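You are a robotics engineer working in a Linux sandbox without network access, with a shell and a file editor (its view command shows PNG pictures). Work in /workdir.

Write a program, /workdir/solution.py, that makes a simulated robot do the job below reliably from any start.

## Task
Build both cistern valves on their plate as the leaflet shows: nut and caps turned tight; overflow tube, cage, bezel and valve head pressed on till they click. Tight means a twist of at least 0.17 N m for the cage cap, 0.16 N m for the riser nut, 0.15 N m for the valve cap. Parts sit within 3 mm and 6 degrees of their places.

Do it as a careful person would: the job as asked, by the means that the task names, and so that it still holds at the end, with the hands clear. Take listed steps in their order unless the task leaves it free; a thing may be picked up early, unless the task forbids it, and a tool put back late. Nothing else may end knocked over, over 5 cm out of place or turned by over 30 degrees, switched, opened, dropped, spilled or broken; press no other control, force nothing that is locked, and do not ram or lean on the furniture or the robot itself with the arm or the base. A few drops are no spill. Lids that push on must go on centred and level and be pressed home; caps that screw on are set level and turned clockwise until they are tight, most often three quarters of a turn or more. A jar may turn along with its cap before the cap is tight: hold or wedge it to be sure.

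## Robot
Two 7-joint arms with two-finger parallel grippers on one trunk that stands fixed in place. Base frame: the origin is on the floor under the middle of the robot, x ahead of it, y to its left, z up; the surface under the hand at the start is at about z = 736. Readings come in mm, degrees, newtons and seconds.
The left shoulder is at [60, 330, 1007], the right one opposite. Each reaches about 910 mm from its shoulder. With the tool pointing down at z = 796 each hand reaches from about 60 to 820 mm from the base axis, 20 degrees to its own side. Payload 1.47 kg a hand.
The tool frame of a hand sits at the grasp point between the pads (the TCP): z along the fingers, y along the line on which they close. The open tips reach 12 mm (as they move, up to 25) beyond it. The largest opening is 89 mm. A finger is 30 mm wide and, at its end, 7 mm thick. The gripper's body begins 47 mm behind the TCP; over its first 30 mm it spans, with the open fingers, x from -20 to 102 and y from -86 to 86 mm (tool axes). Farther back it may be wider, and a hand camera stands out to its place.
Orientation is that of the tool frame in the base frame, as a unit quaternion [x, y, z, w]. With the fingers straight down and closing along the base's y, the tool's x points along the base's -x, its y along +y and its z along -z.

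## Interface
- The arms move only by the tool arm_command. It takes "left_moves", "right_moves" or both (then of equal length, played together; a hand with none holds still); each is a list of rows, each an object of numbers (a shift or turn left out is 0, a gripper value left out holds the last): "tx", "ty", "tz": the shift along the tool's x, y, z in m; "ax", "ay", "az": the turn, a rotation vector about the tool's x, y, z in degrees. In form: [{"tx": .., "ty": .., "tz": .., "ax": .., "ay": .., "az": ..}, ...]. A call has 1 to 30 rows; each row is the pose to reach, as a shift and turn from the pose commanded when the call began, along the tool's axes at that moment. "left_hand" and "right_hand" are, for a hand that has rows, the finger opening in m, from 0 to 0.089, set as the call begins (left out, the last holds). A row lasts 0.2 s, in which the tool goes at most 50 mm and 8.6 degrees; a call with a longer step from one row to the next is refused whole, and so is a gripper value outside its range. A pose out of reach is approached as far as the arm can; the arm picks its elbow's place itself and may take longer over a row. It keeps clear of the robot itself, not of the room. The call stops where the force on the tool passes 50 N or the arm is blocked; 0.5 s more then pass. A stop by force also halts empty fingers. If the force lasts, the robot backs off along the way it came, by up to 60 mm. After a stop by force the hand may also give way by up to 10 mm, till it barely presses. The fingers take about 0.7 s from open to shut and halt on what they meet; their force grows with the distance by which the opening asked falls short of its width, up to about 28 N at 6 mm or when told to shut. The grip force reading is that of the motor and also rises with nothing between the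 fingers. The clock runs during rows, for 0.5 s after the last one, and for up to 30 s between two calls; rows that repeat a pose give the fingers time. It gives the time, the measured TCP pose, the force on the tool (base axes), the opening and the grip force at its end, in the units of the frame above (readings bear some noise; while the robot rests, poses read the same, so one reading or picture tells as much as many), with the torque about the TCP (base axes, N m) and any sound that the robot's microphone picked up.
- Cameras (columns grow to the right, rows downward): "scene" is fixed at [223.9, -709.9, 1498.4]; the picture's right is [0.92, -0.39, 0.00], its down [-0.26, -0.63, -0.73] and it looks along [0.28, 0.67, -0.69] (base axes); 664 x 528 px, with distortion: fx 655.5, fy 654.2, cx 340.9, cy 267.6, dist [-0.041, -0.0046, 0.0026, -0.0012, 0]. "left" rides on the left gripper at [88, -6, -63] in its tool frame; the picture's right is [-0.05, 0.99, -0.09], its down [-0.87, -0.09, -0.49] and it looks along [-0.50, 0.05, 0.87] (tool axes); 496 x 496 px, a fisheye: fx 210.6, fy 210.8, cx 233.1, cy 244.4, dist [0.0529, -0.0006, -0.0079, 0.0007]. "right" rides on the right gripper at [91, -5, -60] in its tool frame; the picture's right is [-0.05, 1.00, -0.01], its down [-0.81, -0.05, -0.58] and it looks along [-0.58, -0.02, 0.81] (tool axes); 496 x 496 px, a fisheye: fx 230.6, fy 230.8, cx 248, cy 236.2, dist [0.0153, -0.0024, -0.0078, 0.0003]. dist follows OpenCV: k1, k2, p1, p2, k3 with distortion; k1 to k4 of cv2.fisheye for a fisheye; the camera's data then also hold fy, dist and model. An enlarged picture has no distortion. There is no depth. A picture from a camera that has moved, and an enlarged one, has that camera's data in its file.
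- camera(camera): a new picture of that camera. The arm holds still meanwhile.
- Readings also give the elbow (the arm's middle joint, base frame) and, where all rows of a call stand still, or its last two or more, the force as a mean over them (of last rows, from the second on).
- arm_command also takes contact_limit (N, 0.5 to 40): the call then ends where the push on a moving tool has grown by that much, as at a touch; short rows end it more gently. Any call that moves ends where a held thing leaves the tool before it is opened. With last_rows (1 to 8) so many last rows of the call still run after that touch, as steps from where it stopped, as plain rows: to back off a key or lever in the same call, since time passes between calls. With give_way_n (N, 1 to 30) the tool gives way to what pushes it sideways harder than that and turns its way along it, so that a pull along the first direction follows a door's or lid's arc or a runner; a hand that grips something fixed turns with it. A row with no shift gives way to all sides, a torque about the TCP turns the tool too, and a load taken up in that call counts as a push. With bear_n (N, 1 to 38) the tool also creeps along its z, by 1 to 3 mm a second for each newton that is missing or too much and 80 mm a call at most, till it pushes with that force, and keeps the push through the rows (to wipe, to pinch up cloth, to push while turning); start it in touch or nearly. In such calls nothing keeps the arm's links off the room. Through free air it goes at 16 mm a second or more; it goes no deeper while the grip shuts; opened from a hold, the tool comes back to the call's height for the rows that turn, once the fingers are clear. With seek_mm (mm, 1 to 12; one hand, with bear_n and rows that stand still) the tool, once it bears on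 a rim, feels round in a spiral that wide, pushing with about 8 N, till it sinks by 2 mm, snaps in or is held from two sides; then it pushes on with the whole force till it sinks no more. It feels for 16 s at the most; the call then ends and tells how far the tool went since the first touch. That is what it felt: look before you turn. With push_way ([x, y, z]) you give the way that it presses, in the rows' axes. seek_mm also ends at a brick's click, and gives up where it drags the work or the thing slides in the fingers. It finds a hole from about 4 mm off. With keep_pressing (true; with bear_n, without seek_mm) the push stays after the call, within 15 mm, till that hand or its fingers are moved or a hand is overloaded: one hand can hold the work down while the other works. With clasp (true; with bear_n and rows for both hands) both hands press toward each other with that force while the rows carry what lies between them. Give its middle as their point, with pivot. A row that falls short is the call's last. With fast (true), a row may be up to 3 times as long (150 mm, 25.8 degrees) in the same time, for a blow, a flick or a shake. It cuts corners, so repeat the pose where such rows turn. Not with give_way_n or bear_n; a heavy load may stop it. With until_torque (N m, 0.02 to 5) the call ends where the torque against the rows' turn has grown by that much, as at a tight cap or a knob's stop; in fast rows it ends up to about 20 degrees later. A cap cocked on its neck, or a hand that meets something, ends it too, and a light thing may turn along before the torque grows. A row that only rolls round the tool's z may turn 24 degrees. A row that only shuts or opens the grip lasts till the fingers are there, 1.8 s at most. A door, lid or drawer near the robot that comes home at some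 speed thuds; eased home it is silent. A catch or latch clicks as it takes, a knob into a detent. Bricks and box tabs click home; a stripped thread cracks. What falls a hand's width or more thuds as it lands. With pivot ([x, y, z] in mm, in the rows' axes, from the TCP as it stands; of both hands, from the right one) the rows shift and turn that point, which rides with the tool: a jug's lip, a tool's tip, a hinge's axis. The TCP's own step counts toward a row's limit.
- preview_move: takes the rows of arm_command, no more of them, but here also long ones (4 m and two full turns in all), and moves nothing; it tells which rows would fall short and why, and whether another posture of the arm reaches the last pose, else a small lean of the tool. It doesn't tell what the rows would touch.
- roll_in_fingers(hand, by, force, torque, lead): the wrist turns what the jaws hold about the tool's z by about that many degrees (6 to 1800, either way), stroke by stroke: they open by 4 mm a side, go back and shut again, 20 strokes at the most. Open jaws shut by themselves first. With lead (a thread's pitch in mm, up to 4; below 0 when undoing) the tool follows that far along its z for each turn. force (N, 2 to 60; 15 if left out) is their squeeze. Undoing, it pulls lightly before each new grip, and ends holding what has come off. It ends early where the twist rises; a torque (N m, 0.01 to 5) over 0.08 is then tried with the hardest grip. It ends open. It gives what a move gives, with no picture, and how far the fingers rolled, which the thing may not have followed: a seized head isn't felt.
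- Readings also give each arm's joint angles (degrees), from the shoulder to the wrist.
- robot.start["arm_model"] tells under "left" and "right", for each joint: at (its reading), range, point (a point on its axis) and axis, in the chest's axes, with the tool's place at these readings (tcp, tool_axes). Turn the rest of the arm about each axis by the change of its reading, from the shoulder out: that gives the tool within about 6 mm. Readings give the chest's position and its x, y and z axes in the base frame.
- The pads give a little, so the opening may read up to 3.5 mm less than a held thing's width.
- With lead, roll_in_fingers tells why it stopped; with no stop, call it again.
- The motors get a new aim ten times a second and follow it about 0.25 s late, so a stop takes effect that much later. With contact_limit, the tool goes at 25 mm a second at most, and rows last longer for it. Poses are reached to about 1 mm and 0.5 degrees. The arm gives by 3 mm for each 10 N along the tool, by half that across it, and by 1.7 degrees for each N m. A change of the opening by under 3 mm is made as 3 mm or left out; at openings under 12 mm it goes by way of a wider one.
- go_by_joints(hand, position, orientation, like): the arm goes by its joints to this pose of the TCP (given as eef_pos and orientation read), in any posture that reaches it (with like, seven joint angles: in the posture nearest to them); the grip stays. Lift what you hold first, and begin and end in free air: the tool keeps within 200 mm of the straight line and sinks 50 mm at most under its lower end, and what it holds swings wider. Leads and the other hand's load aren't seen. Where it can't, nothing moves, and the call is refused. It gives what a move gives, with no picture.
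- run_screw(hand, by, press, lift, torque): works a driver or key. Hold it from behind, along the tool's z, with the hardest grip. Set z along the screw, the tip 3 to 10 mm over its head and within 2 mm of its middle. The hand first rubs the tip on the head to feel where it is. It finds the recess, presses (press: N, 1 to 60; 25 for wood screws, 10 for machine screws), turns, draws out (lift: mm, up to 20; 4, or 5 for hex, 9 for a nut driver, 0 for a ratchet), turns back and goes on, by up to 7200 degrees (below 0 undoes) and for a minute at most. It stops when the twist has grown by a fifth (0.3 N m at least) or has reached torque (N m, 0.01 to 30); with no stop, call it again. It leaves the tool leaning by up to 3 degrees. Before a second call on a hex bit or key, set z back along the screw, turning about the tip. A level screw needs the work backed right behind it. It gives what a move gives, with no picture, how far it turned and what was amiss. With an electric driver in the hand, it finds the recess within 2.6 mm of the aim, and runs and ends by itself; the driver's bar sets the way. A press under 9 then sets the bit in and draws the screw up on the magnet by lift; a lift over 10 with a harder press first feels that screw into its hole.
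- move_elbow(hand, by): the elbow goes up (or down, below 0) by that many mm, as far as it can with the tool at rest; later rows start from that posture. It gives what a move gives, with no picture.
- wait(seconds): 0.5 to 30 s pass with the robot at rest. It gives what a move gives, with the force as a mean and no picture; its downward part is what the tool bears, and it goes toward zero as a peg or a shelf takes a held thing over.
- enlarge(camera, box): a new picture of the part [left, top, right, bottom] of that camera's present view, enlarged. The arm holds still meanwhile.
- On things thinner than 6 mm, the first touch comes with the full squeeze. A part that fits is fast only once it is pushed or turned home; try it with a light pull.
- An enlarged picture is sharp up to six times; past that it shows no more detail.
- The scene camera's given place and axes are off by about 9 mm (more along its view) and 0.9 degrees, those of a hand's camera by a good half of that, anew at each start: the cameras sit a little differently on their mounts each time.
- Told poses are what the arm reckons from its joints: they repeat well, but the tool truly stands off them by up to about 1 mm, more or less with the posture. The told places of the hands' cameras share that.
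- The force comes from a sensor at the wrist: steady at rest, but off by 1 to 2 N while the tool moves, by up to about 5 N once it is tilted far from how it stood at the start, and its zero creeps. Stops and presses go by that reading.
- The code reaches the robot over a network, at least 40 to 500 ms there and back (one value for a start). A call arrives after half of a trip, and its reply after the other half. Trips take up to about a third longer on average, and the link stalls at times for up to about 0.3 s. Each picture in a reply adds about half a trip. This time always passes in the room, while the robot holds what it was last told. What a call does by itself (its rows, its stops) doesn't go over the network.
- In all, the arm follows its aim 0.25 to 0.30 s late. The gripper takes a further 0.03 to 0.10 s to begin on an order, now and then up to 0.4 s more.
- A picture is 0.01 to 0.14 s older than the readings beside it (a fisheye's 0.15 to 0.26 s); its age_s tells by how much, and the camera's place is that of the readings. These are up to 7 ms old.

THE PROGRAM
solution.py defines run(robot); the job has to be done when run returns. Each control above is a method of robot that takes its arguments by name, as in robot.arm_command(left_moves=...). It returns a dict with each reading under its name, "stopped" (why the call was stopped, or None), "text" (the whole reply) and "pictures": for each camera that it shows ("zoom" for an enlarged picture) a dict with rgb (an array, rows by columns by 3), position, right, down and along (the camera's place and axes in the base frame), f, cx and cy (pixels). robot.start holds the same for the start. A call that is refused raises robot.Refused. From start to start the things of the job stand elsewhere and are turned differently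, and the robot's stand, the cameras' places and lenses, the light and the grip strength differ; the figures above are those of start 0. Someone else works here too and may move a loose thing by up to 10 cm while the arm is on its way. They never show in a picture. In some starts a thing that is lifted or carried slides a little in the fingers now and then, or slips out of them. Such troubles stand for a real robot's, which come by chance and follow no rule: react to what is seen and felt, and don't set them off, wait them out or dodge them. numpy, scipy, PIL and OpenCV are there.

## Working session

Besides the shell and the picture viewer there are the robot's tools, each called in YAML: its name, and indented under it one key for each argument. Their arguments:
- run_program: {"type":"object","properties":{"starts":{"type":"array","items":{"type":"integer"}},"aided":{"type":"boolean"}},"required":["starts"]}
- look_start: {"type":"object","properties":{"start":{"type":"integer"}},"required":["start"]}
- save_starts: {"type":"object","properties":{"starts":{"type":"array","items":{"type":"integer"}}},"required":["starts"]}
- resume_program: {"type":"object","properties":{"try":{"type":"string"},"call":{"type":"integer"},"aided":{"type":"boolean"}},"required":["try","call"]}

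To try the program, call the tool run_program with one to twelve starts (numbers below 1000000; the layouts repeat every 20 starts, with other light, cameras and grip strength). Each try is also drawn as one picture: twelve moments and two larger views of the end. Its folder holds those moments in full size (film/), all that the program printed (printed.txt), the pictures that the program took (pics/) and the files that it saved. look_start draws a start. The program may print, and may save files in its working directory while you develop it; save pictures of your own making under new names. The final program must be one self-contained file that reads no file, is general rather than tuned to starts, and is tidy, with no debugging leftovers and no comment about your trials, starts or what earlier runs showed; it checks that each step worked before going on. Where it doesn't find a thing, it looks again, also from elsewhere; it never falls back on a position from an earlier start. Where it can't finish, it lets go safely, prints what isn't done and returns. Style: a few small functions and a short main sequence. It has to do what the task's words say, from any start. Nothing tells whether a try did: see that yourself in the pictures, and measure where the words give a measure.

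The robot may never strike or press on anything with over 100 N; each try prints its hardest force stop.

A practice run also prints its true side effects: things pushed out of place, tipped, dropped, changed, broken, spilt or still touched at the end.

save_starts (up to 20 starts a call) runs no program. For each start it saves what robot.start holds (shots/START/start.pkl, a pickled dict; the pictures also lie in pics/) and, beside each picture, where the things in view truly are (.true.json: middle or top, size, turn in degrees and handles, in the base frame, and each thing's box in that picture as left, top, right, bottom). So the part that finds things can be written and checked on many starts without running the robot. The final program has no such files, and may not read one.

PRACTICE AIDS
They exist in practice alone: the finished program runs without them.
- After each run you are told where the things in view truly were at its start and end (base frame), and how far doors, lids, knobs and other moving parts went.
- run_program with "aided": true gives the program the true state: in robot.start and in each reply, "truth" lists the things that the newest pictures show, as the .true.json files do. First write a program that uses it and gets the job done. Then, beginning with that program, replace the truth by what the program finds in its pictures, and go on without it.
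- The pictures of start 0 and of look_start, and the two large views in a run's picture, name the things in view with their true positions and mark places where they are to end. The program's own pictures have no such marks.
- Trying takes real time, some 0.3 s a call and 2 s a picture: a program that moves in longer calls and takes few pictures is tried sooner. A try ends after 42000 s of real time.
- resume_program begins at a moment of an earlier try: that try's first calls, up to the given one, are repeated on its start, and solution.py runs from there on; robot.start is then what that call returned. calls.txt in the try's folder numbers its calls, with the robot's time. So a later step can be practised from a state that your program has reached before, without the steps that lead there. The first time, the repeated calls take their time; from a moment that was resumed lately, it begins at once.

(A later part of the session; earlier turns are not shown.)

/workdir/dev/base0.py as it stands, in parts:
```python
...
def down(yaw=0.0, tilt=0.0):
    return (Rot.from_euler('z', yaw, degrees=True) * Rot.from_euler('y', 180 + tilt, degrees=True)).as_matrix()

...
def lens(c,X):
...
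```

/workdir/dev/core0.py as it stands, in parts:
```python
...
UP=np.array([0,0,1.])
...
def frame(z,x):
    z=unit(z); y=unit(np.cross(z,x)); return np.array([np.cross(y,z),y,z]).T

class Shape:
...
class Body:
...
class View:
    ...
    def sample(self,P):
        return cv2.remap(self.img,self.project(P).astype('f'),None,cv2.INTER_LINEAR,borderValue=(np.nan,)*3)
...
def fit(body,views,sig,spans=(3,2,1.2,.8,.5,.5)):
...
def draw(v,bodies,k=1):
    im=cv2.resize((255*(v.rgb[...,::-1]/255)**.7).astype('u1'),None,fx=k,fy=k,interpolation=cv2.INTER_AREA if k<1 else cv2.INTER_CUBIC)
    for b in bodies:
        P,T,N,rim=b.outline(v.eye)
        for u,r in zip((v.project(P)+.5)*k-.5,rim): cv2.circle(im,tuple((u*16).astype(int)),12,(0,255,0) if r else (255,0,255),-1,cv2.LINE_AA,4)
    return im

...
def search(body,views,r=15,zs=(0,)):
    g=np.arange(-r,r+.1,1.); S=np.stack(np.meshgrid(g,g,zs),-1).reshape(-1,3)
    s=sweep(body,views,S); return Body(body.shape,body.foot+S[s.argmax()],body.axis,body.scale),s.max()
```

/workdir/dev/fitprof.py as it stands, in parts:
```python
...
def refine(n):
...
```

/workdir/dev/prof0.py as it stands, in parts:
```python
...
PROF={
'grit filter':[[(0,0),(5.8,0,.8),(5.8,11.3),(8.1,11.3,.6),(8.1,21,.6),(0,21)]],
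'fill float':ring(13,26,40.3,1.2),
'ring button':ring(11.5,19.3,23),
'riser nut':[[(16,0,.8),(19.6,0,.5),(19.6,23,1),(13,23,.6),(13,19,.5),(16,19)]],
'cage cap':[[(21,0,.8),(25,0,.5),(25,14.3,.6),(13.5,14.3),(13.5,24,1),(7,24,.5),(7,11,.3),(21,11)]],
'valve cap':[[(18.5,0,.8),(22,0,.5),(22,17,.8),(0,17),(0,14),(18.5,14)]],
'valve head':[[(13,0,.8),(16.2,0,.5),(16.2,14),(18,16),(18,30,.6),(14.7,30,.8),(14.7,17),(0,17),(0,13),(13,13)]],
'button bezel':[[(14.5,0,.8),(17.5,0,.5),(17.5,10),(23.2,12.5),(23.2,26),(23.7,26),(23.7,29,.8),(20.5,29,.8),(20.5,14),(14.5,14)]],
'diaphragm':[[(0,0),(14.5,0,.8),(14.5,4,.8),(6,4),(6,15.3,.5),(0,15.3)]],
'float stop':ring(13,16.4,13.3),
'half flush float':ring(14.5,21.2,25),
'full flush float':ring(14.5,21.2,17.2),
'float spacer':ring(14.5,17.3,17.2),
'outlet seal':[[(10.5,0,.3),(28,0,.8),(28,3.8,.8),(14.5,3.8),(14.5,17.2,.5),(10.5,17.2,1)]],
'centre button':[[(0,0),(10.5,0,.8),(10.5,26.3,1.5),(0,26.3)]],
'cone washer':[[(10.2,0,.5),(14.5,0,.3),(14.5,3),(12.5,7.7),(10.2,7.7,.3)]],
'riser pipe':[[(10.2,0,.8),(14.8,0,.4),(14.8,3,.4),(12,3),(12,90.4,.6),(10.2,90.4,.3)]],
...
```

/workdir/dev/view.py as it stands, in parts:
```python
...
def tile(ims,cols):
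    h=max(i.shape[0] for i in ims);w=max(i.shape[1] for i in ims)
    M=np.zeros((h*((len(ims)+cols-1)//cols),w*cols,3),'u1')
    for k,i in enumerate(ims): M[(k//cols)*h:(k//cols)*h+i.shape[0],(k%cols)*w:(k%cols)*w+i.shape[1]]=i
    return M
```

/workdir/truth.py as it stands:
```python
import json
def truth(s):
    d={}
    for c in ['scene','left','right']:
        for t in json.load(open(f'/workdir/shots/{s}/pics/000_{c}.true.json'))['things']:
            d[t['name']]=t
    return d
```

View /tmp/a.png

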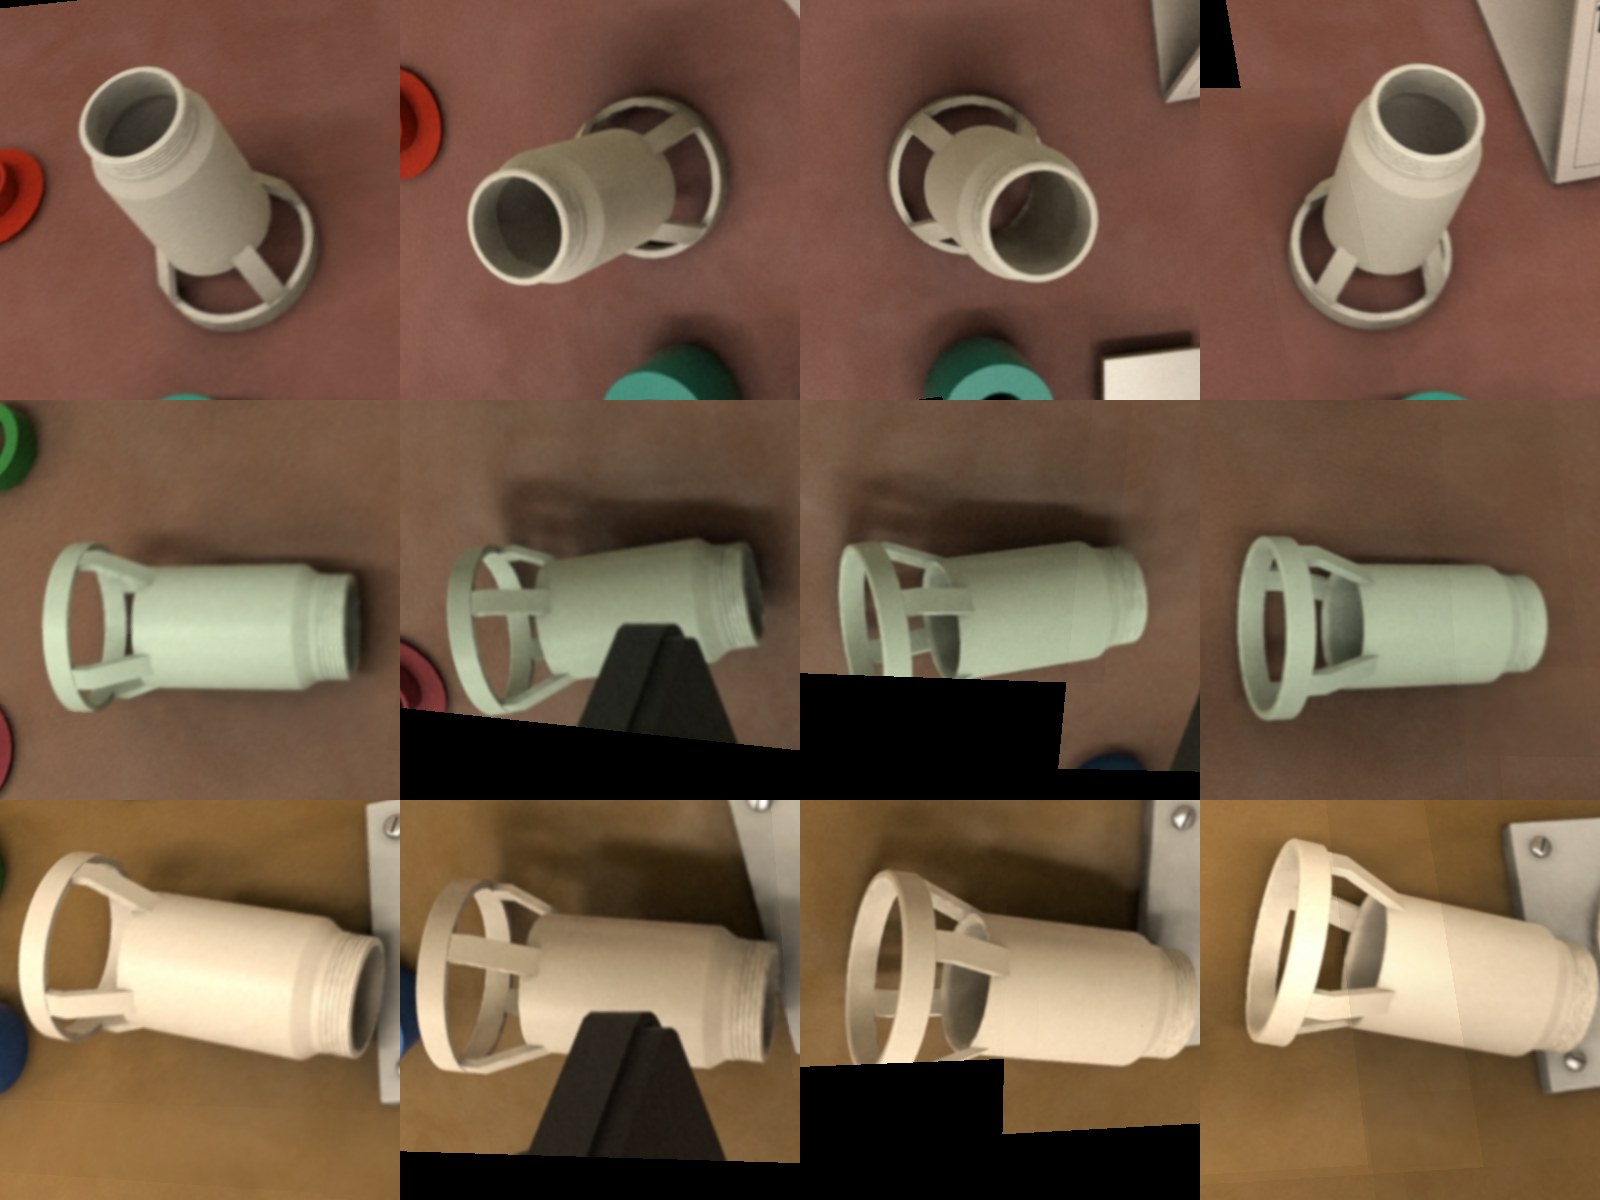

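```bash
cd /workdir/dev && cat > /tmp/l.py <<'E'
import sys; sys.path.insert(0,'/workdir/dev'); sys.path.insert(0,'/workdir')
import pickle,glob,cv2,numpy as np
from view import tile
from core0 import *
from truth import truth
import fitprof as F
for s in range(20):
    T=truth(s); t=T['valve cage']; z=T['fill float']['foot_top_z'][0]
    print(s,t['size'],t['tilt'],t['centre'][2]-z,np.array(t['foot_top_z'])-z,T['overflow tube']['size'],T['fill float']['size'],T['outlet seal']['size'],T['riser pipe']['size'])
ims=[]
s=12
o=pickle.load(open(glob.glob(f'/workdir/runs/0[01][09]_start{s}/survey.pkl')[0],'rb'))
c=np.array(truth(s)['valve cage']['centre']); VV=[]
for d in o[:4]:
    V=[View(t) for t in d['tiles']]; A=frame(c-V[0].eye,[0,-1,0]); g=(np.arange(496)-247.5)*.33
    P=c+g[None,:,None]*A[:,0]+g[:,None,None]*A[:,1]
    rgb=np.nan_to_num(np.nanmean([v.sample(P) for v in V],0)).astype('u1')
    VV.append(View(dict(position=V[0].eye,right=A[:,0],down=A[:,1],along=A[:,2],f=np.linalg.norm(c-V[0].eye)/.33,cx=248,cy=248,rgb=rgb)))
S=Shape(*F.PROF['valve cage'])
b=fit(search(Body(S,c-UP*58.5),VV,15,np.arange(-8,9,2))[0],VV,[5,5,5,1,1,1,0])
F.groups=lambda n:[[b,VV,[2,2,2,1,1,1,0]]]
G,p,R=F.refine('valve cage'); print(p,G[0][0].foot,G[0][0].axis,R)
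ims=[draw(v,[G[0][0]]) for v in VV]
o=pickle.load(open('/workdir/runs/010_start17/survey.pkl','rb'))
ims+= [o[5]['tiles'][k]['rgb'][...,::-1] for k in (0,2)]
cv2.imwrite('/tmp/a.png',tile(ims,3))
E
python /tmp/l.py 2>&1 | grep -v -i warn
```

```text
  rgb=np.nan_to_num(np.nanmean([v.sample(P) for v in V],0)).astype('u1')
0 [88.0, 88.0, 113.0] 102 32.0 [-23.  87.] [35.0, 35.0, 100.0] [50.0, 50.0, 39.0] [54.0, 54.0, 17.0] [28.0, 28.0, 87.0]
1 [91.0, 91.0, 117.0] 102 33.0 [-24.  90.] [37.0, 37.0, 104.0] [52.0, 52.0, 40.0] [56.0, 56.0, 17.0] [30.0, 30.0, 90.0]
2 [99.0, 99.0, 127.0] 97 42.0 [-14.  98.] [40.0, 40.0, 112.0] [56.0, 56.0, 43.0] [60.0, 60.0, 19.0] [32.0, 32.0, 98.0]
3 [96.0, 96.0, 124.0] 102 35.0 [-25.  96.] [39.0, 39.0, 110.0] [55.0, 55.0, 43.0] [59.0, 59.0, 18.0] [31.0, 31.0, 95.0]
4 [90.0, 90.0, 116.0] 102 32.0 [-24.  89.] [36.0, 36.0, 103.0] [51.0, 51.0, 40.0] [55.0, 55.0, 17.0] [29.0, 29.0, 89.0]
5 [98.0, 98.0, 126.0] 102 36.0 [-26.  97.] [39.0, 39.0, 112.0] [56.0, 56.0, 43.0] [60.0, 60.0, 19.0] [32.0, 32.0, 97.0]
6 [98.0, 98.0, 126.0] 102 36.0 [-26.  97.] [39.0, 39.0, 111.0] [56.0, 56.0, 43.0] [60.0, 60.0, 18.0] [32.0, 32.0, 97.0]
7 [99.0, 99.0, 127.0] 102 35.0 [-26.  97.] [40.0, 40.0, 113.0] [56.0, 56.0, 44.0] [61.0, 61.0, 19.0] [32.0, 32.0, 98.0]
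8 [98.0, 98.0, 125.0] 102 35.0 [-26.  96.] [39.0, 39.0, 111.0] [56.0, 56.0, 43.0] [60.0, 60.0, 18.0] [32.0, 32.0, 97.0]
9 [92.0, 92.0, 118.0] 102 33.0 [-24.  91.] [37.0, 37.0, 104.0] [52.0, 52.0, 40.0] [56.0, 56.0, 17.0] [30.0, 30.0, 91.0]
10 [89.0, 89.0, 115.0] 102 32.0 [-24.  88.] [36.0, 36.0, 102.0] [51.0, 51.0, 39.0] [55.0, 55.0, 17.0] [29.0, 29.0, 88.0]
11 [93.0, 93.0, 120.0] 102 34.0 [-25.  92.] [37.0, 37.0, 106.0] [53.0, 53.0, 41.0] [57.0, 57.0, 18.0] [30.0, 30.0, 92.0]
12 [91.0, 91.0, 117.0] 0 59.0 [  0. 117.] [36.0, 36.0, 103.0] [52.0, 52.0, 40.0] [55.0, 55.0, 17.0] [29.0, 29.0, 90.0]
13 [90.0, 90.0, 116.0] 102 33.0 [-24.  90.] [36.0, 36.0, 103.0] [51.0, 51.0, 40.0] [55.0, 55.0, 17.0] [29.0, 29.0, 89.0]
14 [90.0, 90.0, 116.0] 102 33.0 [-24.  89.] [36.0, 36.0, 103.0] [51.0, 51.0, 40.0] [55.0, 55.0, 17.0] [29.0, 29.0, 89.0]
15 [93.0, 93.0, 120.0] 102 34.0 [-25.  92.] [37.0, 37.0, 106.0] [53.0, 53.0, 41.0] [57.0, 57.0, 18.0] [30.0, 30.0, 92.0]
16 [99.0, 99.0, 127.0] 102 36.0 [-26.  98.] [40.0, 40.0, 113.0] [56.0, 56.0, 44.0] [61.0, 61.0, 19.0] [32.0, 32.0, 98.0]
17 [99.0, 99.0, 127.0] 102 36.0 [-26.  97.] [40.0, 40.0, 113.0] [56.0, 56.0, 44.0] [60.0, 60.0, 19.0] [32.0, 32.0, 98.0]
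18 [98.0, 98.0, 126.0] 102 36.0 [-25.  97.] [39.0, 39.0, 111.0] [56.0, 56.0, 43.0] [60.0, 60.0, 18.0] [32.0, 32.0, 97.0]
19 [88.0, 88.0, 113.0] 102 32.0 [-23.  87.] [35.0, 35.0, 100.0] [50.0, 50.0, 39.0] [54.0, 54.0, 17.0] [28.0, 28.0, 87.0]
[[(35.28, 0, 0.7), (35.99, 0, 0.17), (35.99, 13.16, 0.38), (35.28, 13.16, 0.25)], [(23.8, 36.9, 0.31), (24.99, 36.9, 0.17), (24.99, 100.61), (20.74, 108.12), (20.74, 119.74, 0.22), (18.07, 119.74, 0.06), (18.07, 104.76), (23.8, 98.55)]] [607.28203027 342.60787674 740.41504692] [-0.00337738 -0.00448879  0.99998422] [np.float64(0.12300007483342683), np.float64(0.10561520841497468), np.float64(0.20102476599930136), np.float64(0.1113418632104721)]
```

View /tmp/a.png

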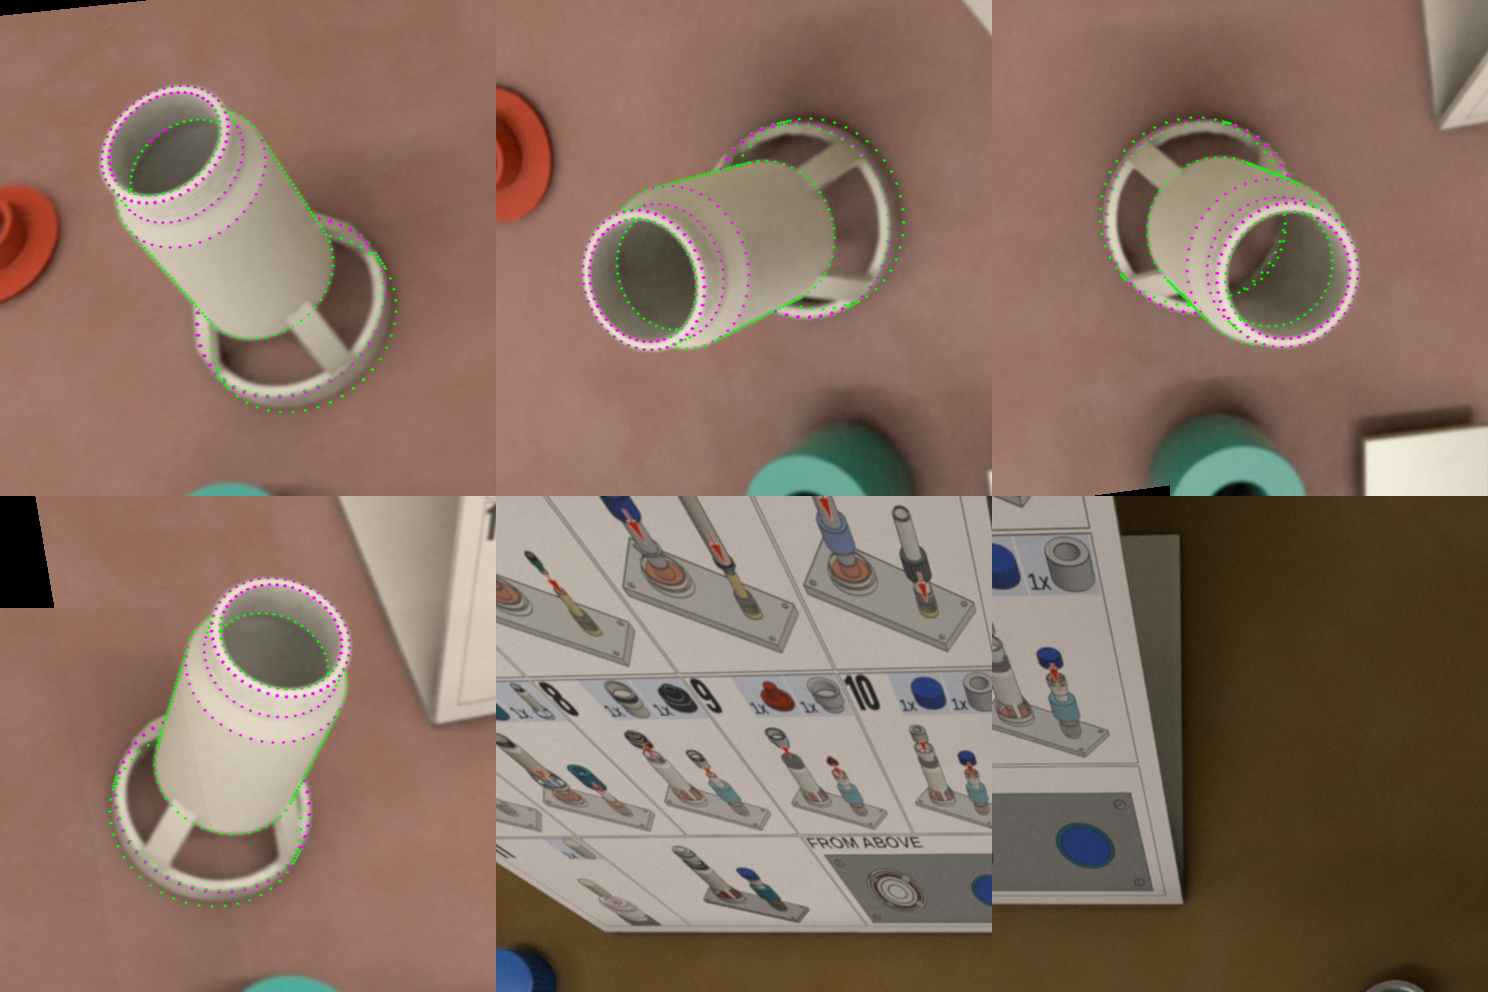

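```bash
cd /workdir/src && cat > 1_parts.py <<'E'
"""Builds the fill valve and the flush valve on their plate, in the leaflet's order.

Every part is a body of revolution. It is found, and later measured in the hand, by fitting its
outline to the edges in the hand cameras' pictures. Units: mm, degrees, newtons, base frame.
"""
import itertools
from dataclasses import dataclass, replace

import cv2
import numpy as np
from scipy import ndimage
from scipy.spatial import ConvexHull, Delaunay, cKDTree
from scipy.spatial.transform import Rotation

UP = np.array([0, 0, 1.0])
FLAT = np.array([1, 1, 0.0])


class Trouble(Exception):
    """A step did not go as it should."""


# ---------------------------------------------------------------- geometry

def norm(v):
    return np.linalg.norm(v, axis=-1)


def unit(v):
    return v / np.maximum(norm(v), 1e-9)[..., None]


def turn(vector):
    return Rotation.from_rotvec(vector, degrees=True).as_matrix()


def turn_vector(matrix):
    return Rotation.from_matrix(matrix).as_rotvec(degrees=True)


def swing(a, b):
    """The shortest turn from direction a to direction b, as a vector."""
    axis = np.cross(a, b)
    return unit(axis) * np.degrees(np.arctan2(norm(axis), a @ b))


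def heading(angle):
    return np.array([np.cos(np.radians(angle)), np.sin(np.radians(angle)), 0])


def bearing(v):
    return np.degrees(np.arctan2(v[1], v[0]))


def wrap(angle, period=360):
    return (angle + period / 2) % period - period / 2


def frame(z, x):
    y = unit(np.cross(z, x))
    return np.array([np.cross(y, unit(z)), y, unit(z)]).T


def grid(xs, ys, zs):
    return np.stack(np.meshgrid(xs, ys, zs, indexing="ij"), -1).reshape(-1, 3)


# ---------------------------------------------------------------- the parts

class Shape:
    """A body of revolution, from closed sections of (radius, height[, chamfer]) corners."""

    def __init__(self, *sections):
        loops = []
        for section in sections:
            points = np.array([corner[:2] for corner in section], float)
            loop = []
            for a, b, c, corner in zip(np.roll(points, 1, 0), points, np.roll(points, -1, 0), section):
                loop += [b + corner[2] * unit(end - b) for end in (a, c)] if corner[2:] else [b]
            loops.append(np.array(loop))
        self.corner = np.vstack(loops)
        self.side = np.vstack([np.roll(loop, -1, 0) - loop for loop in loops])
        self.normal = unit(self.side)[:, ::-1] * [1, -1]
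        self.last_normal = unit(np.vstack([loop - np.roll(loop, 1, 0) for loop in loops]))[:, ::-1] * [1, -1]
        self.radius, self.height = self.corner.max(0)
        self.skin = np.array([r * heading(angle) + z * UP
                              for r, z in self.along_sides(np.ceil(norm(self.side) / 6))[1]
                              for angle in np.linspace(0, 360, int(r) + 2)[1:]])

    def along_sides(self, counts):
        counts = counts.astype(int)
        side = np.repeat(np.arange(len(counts)), counts)
        share = np.concatenate([(np.arange(n) + 0.5) / max(n, 1) for n in counts])
        return side, self.corner[side] + share[:, None] * self.side[side]

    def radius_between(self, low, high):
        ends = np.sort([self.corner[:, 1], self.corner[:, 1] + self.side[:, 1]], 0)
        return self.corner[(ends[1] > low) & (ends[0] < high), 0].max()

    def hides(self, points, eye):
        """Which lines of sight from the points to the eye pass through the shape."""
        ray, start = unit(eye - points)[:, None], points[:, None]
        (r0, z0), (dr, dz) = self.corner.T, self.side.T
        dz = np.where(abs(dz) < 0.01, 0.01, dz)
        r, dr = r0 + dr / dz * (start[..., 2] - z0), dr / dz * ray[..., 2]
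        a = (ray * ray) @ FLAT - dr * dr + 1e-12
        b = (ray * start) @ FLAT - r * dr
        square = b * b - a * ((start * start) @ FLAT - r * r)
        way = (np.sqrt(abs(square)) * np.array([1, -1])[:, None, None] - b) / a
        share = (start[..., 2] + way * ray[..., 2] - z0) / dz
        return ((square > 0) & (way > 0.3) & (share > 0) & (share < 1)).any((0, 2))

    def outline(self, distance, height, count):
        """Points and tangents of the edges seen from (distance, 0, height), and which are contours."""
        angle = np.arange(count) * 2 * np.pi / count
        cos, sin = np.cos(angle), np.sin(angle)
        r, z = self.corner.T[..., None]
        one, other = [n[:, :1] * (distance * cos - r) + n[:, 1:] * (height - z) > 0
                      for n in (self.normal, self.last_normal)]
        i, j = np.nonzero((one | other) & (r > 0))
        edges = [np.c_[r[i, 0] * cos[j], r[i, 0] * sin[j], z[i, 0], -sin[j], cos[j], 0 * j, (one ^ other)[i, j]]]
        i, at = self.along_sides(np.where(self.normal[:, 0] > 0.3, norm(self.side) * count / 120, 0))
        (r, z), (dr, dz) = at.T, unit(self.side[i]).T
        cos = (r + dr / dz * (height - z)) / max(distance, 1e-6)
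        for sin in np.sqrt(abs(1 - cos * cos)) * [[1], [-1]]:
            edges.append(np.c_[r * cos, r * sin, z, dr * cos, dr * sin, dz, r > 0][abs(cos) < 1])
        edges = np.vstack(edges)
        edges = edges[~self.hides(edges[:, :3], np.array([distance, 0, height]))]
        return edges[:, :3], edges[:, 3:6], edges[:, 6] > 0


def ring(inner, outer, height, chamfer=0.8):
    return Shape([(inner, 0, chamfer), (outer, 0, chamfer), (outer, height), (inner, height)])


SHAPES = {
    "seat": Shape([(19.3, 0), (35.7, 0), (35.7, 7), (32.55, 7), (32.55, 15.15, 1.3), (29.05, 15.15, 1.8),
                   (29.05, 5.15), (19.3, 5.15)]),
    "inlet": Shape([(0, 0), (15.2, 0), (15.2, 17.1), (8.7, 17.1), (8.7, 55.6), (6.5, 55.6), (6.5, 17), (0, 17)]),
    "cone washer": Shape([(9.25, 0, 0.6), (14.4, 0), (14.4, 5.5), (13.15, 7.55), (9.25, 7.55)]),
    "outlet seal": Shape([(11.1, 0), (27.75, 0, 1.2), (27.75, 3.7), (14.25, 3.7), (14.25, 17.1), (11.1, 17.1, 0.85)]),
    "grit filter": Shape([(0, 0), (5.55, 0, 0.9), (5.55, 11.4), (8.05, 11.4, 0.5), (8.05, 20.8), (0, 20.8)]),
    "overflow tube": Shape([(7, 0), (10.55, 0, 0.7), (10.55, 11.8), (13.5, 11.8), (13.5, 23), (18.3, 23, 0.4),
                            (18.3, 26.5), (13.5, 26.5), (13.5, 103.9, 1), (11.5, 103.9), (11.5, 14), (7, 14)]),
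    "riser pipe": Shape([(9.15, 0, 0.85), (14.8, 0), (14.8, 3.15), (12.3, 3.15), (12.3, 90, 0.75), (9.15, 90)]),
    "half flush float": ring(14, 21.15, 25),
    "riser nut": Shape([(15.75, 0, 0.8), (19.55, 0), (19.55, 22.7, 0.9), (12.8, 22.7), (12.8, 19.6), (15.75, 19.6)]),
    "float spacer": ring(14, 17.3, 17.1),
    "float stop": ring(13.05, 16.5, 13.3),
    "full flush float": ring(14, 21.15, 17.1),
    "fill float": ring(13, 25.95, 40, 1.45),
    "valve cage": Shape([(33.1, 0, 0.8), (35.9, 0), (35.9, 11.5), (33.1, 11.5)],
                        [(22.6, 37.5), (25, 37.5), (25, 99), (20.75, 106.5), (20.75, 117.4, 0.5), (18.1, 117.4),
                         (18.1, 104), (22.6, 98)]),
    "valve head": Shape([(12.7, 0, 0.85), (15.85, 0), (15.85, 12.6), (18.2, 14.6), (18.2, 28.8, 0.7),
                         (14.9, 28.8, 0.8), (14.9, 17.2), (0, 17.2), (0, 13.2), (12.7, 13.2)]),
    "cage cap": Shape([(21.5, 0, 0.9), (24.95, 0), (24.95, 14.5), (13.4, 14.5), (13.4, 23.9, 0.55), (7.75, 23.9),
                       (7.75, 11.1), (21.5, 11.1)]),
    "diaphragm": Shape([(0, 0), (14.45, 0, 1.2), (14.45, 4), (6.15, 4), (6.15, 15.2), (0, 15.2)]),
    "button bezel": Shape([(14.7, 0), (17.35, 0), (17.35, 9.3), (23.05, 11.5), (23.05, 26.4), (23.75, 26.4),
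                           (23.75, 28.7), (20.5, 28.7), (20.5, 12.5), (14.7, 12.5)]),
    "valve cap": Shape([(18.75, 0, 0.8), (21.95, 0), (21.95, 17.1), (0, 17.1), (0, 14.5), (18.75, 14.5)]),
    "ring button": ring(11.15, 19.2, 22.8),
    "centre button": Shape([(0, 0), (10.55, 0, 0.8), (10.55, 26.3, 1.3), (0, 26.3)]),
}
CAGE_REST = (45.5, 5)  # where the lying cage bears at its wide end (radius, height)


@dataclass(frozen=True)
class Body:
    """A part at a place: the middle of its lower face, the way to its top, and the kit's size."""
    name: str
    foot: np.ndarray
    axis: np.ndarray
    scale: float

    @property
    def shape(self):
        return SHAPES[self.name]

    @property
    def height(self):
        return self.shape.height * self.scale

    @property
    def radius(self):
        return self.shape.radius * self.scale

    @property
    def middle(self):
        return self.foot + self.axis * self.height / 2

    @property
    def top(self):
        return self.foot + self.axis * self.height

    @property
    def axes(self):
        return frame(self.axis, np.array([0.7, 0.3, 0.65]))

    @property
    def skin(self):
        return self.foot + self.scale * self.shape.skin @ self.axes.T

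    def moved(self, shift, rotation=np.eye(3)):
        return replace(self, foot=rotation @ self.foot + shift, axis=rotation @ self.axis)

    def hides(self, points, eye):
        own = self.axes / self.scale
        return self.shape.hides((points - self.foot) @ own, (eye - self.foot) @ own)

    def outline(self, eye, count):
        axes = frame(self.axis, eye - self.foot + 1e-6)
        distance, _, height = (eye - self.foot) @ axes / self.scale
        points, tangents, contour = self.shape.outline(distance, height, count)
        return self.foot + self.scale * points @ axes.T, tangents @ axes.T, contour


def lying(name, scale, angle):
    """The part at rest on its side, with its middle over the origin and its top toward the angle."""
    shape = SHAPES[name]
    corners = np.vstack([shape.corner, CAGE_REST]) if name == "valve cage" else shape.corner
    faces = ConvexHull(corners).equations
    faces = faces[faces[:, 0] > 0.5]
    rises = -faces[:, 1] * shape.height / 2 - faces[:, 2]
    across, along, _ = faces[rises.argmin()]
    axis = across * heading(angle) - along * UP
    return Body(name, scale * (rises.min() * UP - axis * shape.height / 2), axis, scale)
E
cat > 2_vision.py <<'E'


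# ---------------------------------------------------------------- seeing

PIXEL = 0.6  # mm a pixel at which outlines are searched for


class View:
    """A pinhole picture with the camera's place and the hand that reaches into it."""

    def __init__(self, image, eye, axes, focal, centre, hand):
        self.image, self.eye, self.axes, self.focal, self.centre, self.hand = image, eye, axes, focal, centre, hand
        self.directions = None

    def project(self, points):
        local = (points - self.eye) @ self.axes
        return local[..., :2] / local[..., 2:] * self.focal + self.centre

    def sample(self, image, points, outside=np.nan):
        return cv2.remap(image, self.project(points).astype("f"), None, cv2.INTER_LINEAR, borderValue=(outside,) * 3)

    def edge_map(self, near):
        """For each pixel, how clear an edge is and which way it runs (as a doubled angle)."""
        if self.directions is None:
            size = max(1, PIXEL * self.focal / ((near - self.eye) @ self.axes[:, 2]))
            image = cv2.GaussianBlur(self.image, (0, 0), 0.6 * size)
            slope = (cv2.Sobel(image, -1, 1, 0) + 1j * cv2.Sobel(image, -1, 0, 1)) * np.float32(size / 8)
            square = (slope ** 2).sum(2) / (image.mean(2) + 25) ** 2
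            square = np.nan_to_num(square) / (np.nan_to_num(abs(square)) + 0.03 ** 2)
            self.directions = cv2.GaussianBlur(np.dstack([square.real, square.imag]), (0, 0), size)
        return self.directions

    def outline(self, body, others=(), count=48):
        """The body's edge points that this view can show, their tangents and weights."""
        points, tangents, contour = body.outline(self.eye, count)
        pixels = self.project(points)
        shown = ((pixels > 4) & (pixels < np.array(self.image.shape[1::-1]) - 5)).all(1)
        for thing in (self.hand, *others):
            shown[shown] = ~thing.hides(points[shown], self.eye)
        return points[shown], tangents[shown], np.where(contour[shown], 1, 0.25)

    def edges(self, points, tangents, span):
        """The way across the outline at each point, how far off the nearest edge is, and how clear."""
        across = unit(np.cross(points - self.eye, tangents))
        step = max(span / 8, 0.6 * np.median((points - self.eye) @ self.axes[:, 2]) / self.focal)
        offsets = np.arange(-9, 10) * step
        line = points[:, None] + offsets[:, None] * across[:, None]
        values = sum(self.sample(self.image, line + k * tangents[:, None]) for k in (-0.6, 0, 0.6)) / 3
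        change = np.nan_to_num(norm(values[:, 2:] - values[:, :-2]) / (values.mean((1, 2))[:, None] + 25))
        a, b, c = change[:, :-2], change[:, 1:-1], change[:, 2:]
        peaks = b * (b >= np.maximum(a, c))
        best = np.arange(len(points)), (peaks * np.exp(-(offsets[2:-2] / span) ** 2)).argmax(1)
        fine = np.clip(0.5 * (c - a) / (2 * b - a - c + 1e-9), -1, 1)
        return across, offsets[2:-2][best[1]] + step * fine[best], np.minimum(peaks[best] / 0.08, 1) ** 2

    def colour(self, body):
        """The body's colour as (red, blue) against green, in logarithms."""
        points = body.skin[~body.hides(body.skin, self.eye)]
        red, green, blue = np.log(np.median(np.nan_to_num(self.sample(self.image, points[None])[0]), 0) + 8)
        return np.array([red - green, blue - green])


def mosaic(views, level):
    """Joins pictures taken from one place into one that looks straight down."""
    eye = views[0].eye
    xs, ys = np.arange(340, -200, -PIXEL), np.arange(330, -330, -PIXEL)
    points = (grid(xs, ys, [level - eye[2]]) + eye).reshape(len(xs), len(ys), 3)
    inset = np.minimum(np.arange(496), np.arange(496)[::-1])
    feather = np.clip(np.minimum.outer(inset, inset) - 1, 0, 25).astype("f")
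    image = total = 0
    for view in views:
        weight = view.sample(feather, points, 0)[..., None]
        image, total = image + weight * view.sample(view.image, points, 0), total + weight
    return View(image / np.where(total > 0, total, np.nan), eye, frame(-UP, heading(-90)), (eye[2] - level) / PIXEL,
                np.array([ys[0], xs[0]]) / PIXEL, views[0].hand)


def search(body, views, shifts, others=()):
    """Of the body's shifted places, the one where most edges run along its outline: (score, body)."""
    scores, total = np.zeros(len(shifts)), 10
    for view in views:
        points, tangents, weights = view.outline(body, others, 24)
        if len(points):
            way = (unit(view.project(points + tangents) - view.project(points)) @ [1, 1j]) ** 2
            found = view.sample(view.edge_map(body.middle), points + shifts[:, None], 0)
            scores -= (found[..., 0] * way.real + found[..., 1] * way.imag) @ weights
            total += weights.sum()
    return scores.max() / total, body.moved(shifts[scores.argmax()])


def fit(body, views, shift=(3, 3, 1), tilt=0, size=0, others=()):
    """Draws the outline onto the edges; shift, tilt and size say how sure the first guess is.

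    Gives the share of the outline that then lies on edges, and the body.
    """
    trust = 1 / (np.array([*shift, tilt, tilt, tilt, size]) + 1e-6) ** 2
    change, match = np.zeros(7), 0
    for span in (2, 1.4, 1, 0.7, 0.5, 0.5):
        matrix, vector, match, total = np.diag(trust), -change * trust, 0, 10
        for view in views:
            points, tangents, weights = view.outline(body, others)
            if len(points):
                across, offsets, clear = view.edges(points, tangents, span)
                arms = points - body.middle
                slopes = np.c_[across, np.radians(np.cross(arms, across)), ((points - body.foot) * across).sum(1)]
                match, total = match + weights @ (clear * np.exp(-(offsets / 0.5) ** 2)), total + weights.sum()
                weights = 4 * weights * clear / (1 + (3 * offsets / span) ** 2) ** 2
                matrix += slopes.T * weights @ slopes
                vector += slopes.T @ (weights * offsets)
        step = np.linalg.solve(matrix, vector)
        change, match = change + step, match / total
        axis = turn(step[3:6]) @ body.axis
        body = Body(body.name, body.middle + step[:3] - axis * body.height / 2, axis, body.scale * (1 + step[6]))
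    return match, body


def around(reach, rise=0, step=1.0):
    """Shifts to all sides, and up and down."""
    ways = [step * np.arange(-(limit // step), limit // step + 1) for limit in (reach, reach, rise)]
    return grid(*ways)


def first(pair):
    return pair[0]
E
cat > 3_arm.py <<'E'


# ---------------------------------------------------------------- the arms

OPEN = 88.0
PALM = -46.0  # along the tool, from the TCP


def fingertip(width):
    """How far the tips reach beyond the TCP at this opening."""
    return np.sqrt(55 ** 2 - (width / 2 - 9) ** 2) - 30


@dataclass(frozen=True)
class Hand:
    """The gripper at a pose and an opening, as a set of boxes."""
    at: np.ndarray
    axes: np.ndarray
    width: float

    @property
    def boxes(self):
        half, tip = self.width / 2, fingertip(self.width)
        finger = np.array([[(-15, half, tip - 8), (15, half + 7, tip)],
                           [(-16, half, tip - 42), (16, half + 13, tip - 8)],
                           [(-18, half, -80), (18, 53 + 0.76 * half, tip - 42)]])
        rest = [[(-20, -50, -80), (29, 50, PALM)], [(-55, -45, -135), (75, 45, -80)],
                [(70, -32, -105), (116, 24, -56)], [(-55, -55, -300), (55, 55, -135)]]
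        return np.vstack([finger, np.sort(finger * [1, -1, 1], 1), rest])

    @property
    def lowest(self):
        return self.at[2] + (self.boxes * self.axes[2]).min(1).sum(1).min()

    def moved(self, shift, rotation=np.eye(3)):
        return Hand(rotation @ self.at + shift, rotation @ self.axes, self.width)

    def back(self, way):
        return self.moved(-way * self.axes[:, 2])

    def gap(self, points, limit=40):
        """The least distance to the points; below zero if one is inside."""
        local = (points - self.at) @ self.axes
        local = local[(abs(local - [30, 0, -137]) < np.array([86, 87, 163]) + limit).all(1), None]
        low, high = self.boxes.transpose(1, 0, 2)
        out = np.maximum(low - local, local - high)
        return (norm(np.maximum(out, 0)) + np.minimum(out.max(2), 0)).min(initial=limit)

    def hides(self, points, eye):
        start, way = (eye - self.at) @ self.axes, (points - eye) @ self.axes + 1e-9
        cuts = (self.boxes[:6] + [[-1], [1]] - start) / way[:, None, None]
        return (np.maximum(cuts.min(2).max(2), 0) < np.minimum(cuts.max(2).min(2), 1)).any(1)


def pointing_down(angle, lean=0):
    """Tool axes with the camera toward the angle and the fingers leaning toward the camera's side."""
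    return frame(-UP, heading(angle)) @ turn([0, lean, 0])


class Arm:
    """One arm with its camera, and what it holds."""

    def __init__(self, robot, name):
        self.robot, self.name, self.side = robot, name, 1 if name == "left" else -1
        self.shoulder = np.array([60, 330 * self.side, robot.start["chest position"][2]])
        self.held = None  # a Body, in the tool's frame
        self.read(robot.start)
        self.lens = robot.start["pictures"][name]
        self.eye = (self.lens["position"] - self.hand.at) @ self.hand.axes
        self.sight = self.hand.axes.T @ camera_axes(self.lens)
        self.mount = np.zeros(6)  # how the camera truly sits: shift and turn in its own axes

    def read(self, reply):
        self.reply = reply
        self.hand = Hand(np.array(reply[self.name + "_eef_pos"]),
                         Rotation.from_quat(reply[self.name + "_orientation"]).as_matrix(),
                         reply[self.name + "_grip_width"])
        return reply

    @property
    def load(self):
        return self.held and self.held.moved(self.hand.at, self.hand.axes)

    def slack(self, hand):
        """How much farther the wrist could be from the shoulder."""
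        wrist = (hand.back(247).at - self.shoulder) @ hand.axes
        return 645 - np.hypot(wrist[2], norm(wrist[:2]) - 76)

    def within_reach(self, hand):
        for _ in range(4):
            hand = hand.moved(unit((hand.at - self.shoulder) * FLAT) * min(0, self.slack(hand)))
        return hand

    def attitude(self, hand):
        """The tool's lean from straight down (x, y) and its roll against the way from the shoulder."""
        lean = swing(-UP, hand.axes[:, 2])
        return lean + UP * wrap(bearing(turn(-lean) @ hand.axes[:, 0]) - bearing(hand.at - self.shoulder))

    def between(self, start, end, shares):
        """Poses on the straight way between two, rolling the way that the wrist can."""
        a, b = [self.attitude(hand) + UP * bearing(hand.at - self.shoulder) for hand in (start, end)]
        a[2] += 360 * round((self.side * self.reply[self.name + "_joint angles"][6] - self.attitude(start)[2]) / 400)
        return [Hand(start.at + s * (end.at - start.at), turn((a + s * (b - a)) * FLAT)
                     @ pointing_down(a[2] + s * (b[2] - a[2])), end.width) for s in shares]

    def path(self, *hands):
        """The rows' poses from here through the given ones."""
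        poses = []
        for start, end in zip((self.hand, *hands), hands):
            tenth = self.between(start, end, [0.1])[0]
            count = int(max(norm(end.at - start.at) / 45, 10 * norm(turn_vector(start.axes.T @ tenth.axes)) / 7.5)) + 1
            poses += self.between(start, end, np.arange(1, count + 1) / count)
        return [self.within_reach(pose) for pose in poses]

    def rows(self, poses):
        at, axes = self.hand.at, self.hand.axes
        steps = [np.r_[(pose.at - at) @ axes / 1000, turn_vector(axes.T @ pose.axes)].tolist() for pose in poses]
        return {self.name + "_moves": [dict(zip(("tx", "ty", "tz", "ax", "ay", "az"), step)) for step in steps]}

    def follow(self, poses, width=None, **options):
        """Runs through the poses; tells whether something stopped the arm."""
        if width is not None:
            options[self.name + "_hand"] = float(np.clip(width, 0, OPEN)) / 1000
        for i in range(0, len(poses), 22):
            if self.read(self.robot.arm_command(**self.rows(poses[i:i + 22]), **options))["stopped"]:
                return True
        return False

    def go(self, *hands, width=None):
        poses = self.path(*hands)
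        if self.follow(poses + poses[-1:], width) or norm(self.hand.at - poses[-1].at) > 8:
            raise Trouble(f"the {self.name} arm did not get where it should")

    def enlarge(self, pixel, half):
        box = np.clip(np.r_[pixel - half, pixel + half], [0, 0, 20, 20], [476, 476, 496, 496])
        picture = self.robot.enlarge(camera=self.name, box=box.astype(int).tolist())["pictures"]["zoom"]
        axes = camera_axes(picture)
        return View(cv2.GaussianBlur(picture["rgb"].astype("f"), (0, 0), 0.8),
                    picture["position"] + axes @ self.mount[:3], axes @ turn(self.mount[3:]), picture["f"],
                    np.array([picture["cx"], picture["cy"]]) - 0.5, self.hand)

    def look(self, body, margin=10):
        """An enlarged picture of the place where the body should be."""
        way = ((body.middle - self.hand.at) @ self.hand.axes - self.eye) @ self.sight
        angle = np.arctan2(norm(way[:2]), way[2])
        offset = unit(way[:2]) * self.lens["f"] * angle * (1 + self.lens["dist"][0] * angle ** 2)
        extent = np.arccos((unit(body.skin - self.camera) @ unit(body.middle - self.camera)).min())
        return self.enlarge(offset + [self.lens["cx"], self.lens["cy"]], self.lens["f"] * (extent + margin / norm(way)))

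    @property
    def camera(self):
        return self.hand.at + self.hand.axes @ self.eye

    def overview(self, x, y, level):
        """Takes the camera high over a place; gives a wide picture from there."""
        axes = pointing_down(0, 18)
        self.go(Hand(np.array([x, y, level + 430]) - axes @ self.eye, axes, OPEN), width=OPEN)
        middle = np.array([self.lens["cx"], self.lens["cy"]])
        return mosaic([self.enlarge(middle + [u, v], 58) for u in (-110, 0, 110) for v in (-115, -5)], level)


def camera_axes(picture):
    return np.array([picture["right"], picture["down"], picture["along"]]).T
E
cd /workdir && cat > dev/off0.py <<'E'
# offline: load the old survey data as Views
import sys,glob,pickle; sys.path.insert(0,'/workdir')
for f in sorted(glob.glob('/workdir/src/[0-9]_*.py')): exec(compile(open(f).read(),f,'exec'))
from truth import truth
import time
def old_views(s,level=740):
    o=pickle.load(open(glob.glob(f'/workdir/runs/0[01][09]_start{s}/survey.pkl')[0],'rb'))
    for d in o[:-1]:
        h=Hand(d['tp'],d['tR'],88.)
        yield mosaic([View(cv2.GaussianBlur(p['rgb'].astype('f'),(0,0),.8),np.array(p['position']),camera_axes(p),p['f'],np.array([p['cx'],p['cy']])-.5,h) for p in d['tiles']],level)
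E
cat > /tmp/l.py <<'E'
exec(open('/workdir/dev/off0.py').read())
for s in (0,1,2,3,4,5,6,7,8,9,11,12,13,15,17,18):
    t=time.time(); T=truth(s); z=T['fill float']['foot_top_z'][0]; sc=T['valve cage']['size'][2]/117.3
    v=next(old_views(s)); t1=time.time()-t
    c=[search(Body('seat',np.array([x,y,750.]),UP,k),[v],around(50,0,2)) for x in range(380,700,100) for y in range(-150,360,100) for k in (.97,1.03,1.09)]
    sc0,b=max(c,key=first); second=max(q for q,o in c if norm(o.foot-b.foot)>20)
    m,b=fit(b,[v],(3,3,0),0,.05)
    k=(v.eye[2]-z-10*sc)/(v.eye[2]-750); b=Body('seat',v.eye+(b.foot-v.eye)*k,UP,b.scale*k)
    q,i=search(Body('inlet',b.foot+[0,-125*b.scale,0],UP,b.scale),[v],around(40)); m2,i=fit(i,[v],(3,3,0))
    print(s,round(t1,1),round(time.time()-t,1),np.round([sc0,second,m,q,m2],2),b.foot.round(),round(b.scale,3),round(sc,3),(norm(i.foot-b.foot)/b.scale).round(1),bearing(b.foot-i.foot).round(1))
    if s in (1,2,4,15):
        e=unit(b.foot-i.foot); n=np.cross(e,UP); u=np.arange(130,-130,-.4); w=np.arange(80,-80,-.4)
        im=np.nan_to_num(v.sample(v.image,(b.foot+i.foot)/2+b.scale*(u[None,:,None]*e+w[:,None,None]*n))); g=np.log(im[...,0]+1)-np.log(im[...,2]+1)
        a=np.gradient(np.median(g[90:310],0)); c=np.gradient(np.median(g[:,100:550],1)); print('   plate',u[a[:100].argmin()],u[550+a[550:].argmax()],w[c.argmin()],w[c.argmax()])
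E
python /tmp/l.py
```

```text
0 0.6 2.5 [0.64 0.3  0.46 0.69 0.53] [479. 112. 746.] 0.968 0.963 121.2 95.4
1 0.5 2.4 [0.67 0.35 0.41 0.71 0.71] [517.  23. 741.] 0.987 0.997 126.6 86.0
   plate 127.19999999999996 -117.20000000000351 56.79999999999967 -58.00000000000196
2 0.5 2.3 [0.72 0.4  0.44 0.71 0.74] [500. 214. 751.] 1.102 1.083 126.3 95.7
   plate 126.39999999999995 -117.20000000000351 56.399999999999665 -57.600000000001955
3 0.5 2.2 [0.67 0.37 0.51 0.72 0.5 ] [465. 130. 741.] 1.103 1.057 124.2 92.5
4 0.4 2.2 [0.73 0.31 0.55 0.69 0.64] [480. 100. 756.] 0.963 0.989 125.7 88.6
   plate 126.39999999999995 -116.80000000000351 55.99999999999966 -57.600000000001955
5 0.5 2.4 [0.68 0.44 0.52 0.66 0.73] [512.  -6. 754.] 1.075 1.074 125.3 87.7
6 0.5 2.5 [0.69 0.34 0.61 0.71 0.75] [553. 142. 754.] 1.069 1.074 125.1 88.4
7 0.5 2.6 [0.69 0.42 0.44 0.63 0.68] [520. -19. 742.] 1.105 1.083 126.0 84.6
8 0.6 2.7 [0.68 0.33 0.41 0.69 0.57] [546. 144. 750.] 1.039 1.066 127.6 89.4
9 0.6 2.7 [0.68 0.37 0.39 0.72 0.69] [489. 108. 755.] 1.016 1.006 126.6 96.1
11 0.5 2.5 [0.71 0.36 0.48 0.65 0.7 ] [631. -26. 744.] 0.993 1.023 126.7 83.3
12 0.5 2.3 [0.68 0.39 0.38 0.71 0.53] [472.  86. 750.] 0.976 0.997 129.5 95.9
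13 0.5 2.2 [0.72 0.34 0.42 0.67 0.64] [554. 162. 751.] 0.965 0.989 126.6 96.2
15 0.5 2.6 [0.6  0.36 0.34 0.68 0.39] [610. 150. 757.] 0.96 1.023 134.9 91.8
   plate 91.19999999999945 -123.2000000000036 -10.80000000000129 30.399999999999295
17 0.6 2.6 [0.71 0.44 0.55 0.71 0.71] [519. 117. 761.] 1.065 1.083 125.6 89.7
18 0.5 2.2 [0.68 0.42 0.4  0.69 0.38] [549. 112. 747.] 1.044 1.074 130.1 87.4/workdir/src/2_vision.py:28: RuntimeWarning: invalid value encountered in divide
  square = (slope ** 2).sum(2) / (image.mean(2) + 25) ** 2
```

```bash
cd /workdir/dev && cat > /tmp/l.py <<'E'
import sys; sys.path.insert(0,'/workdir/dev'); sys.path.insert(0,'/workdir')
from fitprof import *
G,p,R=refine('seat'); V=G[0][1]
ims=[]
for k in (3,5,13):
    ims+=[draw(V[k],[],1.8)[130:780,130:780]]
for k in (3,5,13):
    ims+=[draw(V[k],[G[0][0]],1.8)[130:780,130:780]]
cv2.imwrite('/tmp/a.png',tile(ims,3))
E
python /tmp/l.py
```

```text
(no output)
```

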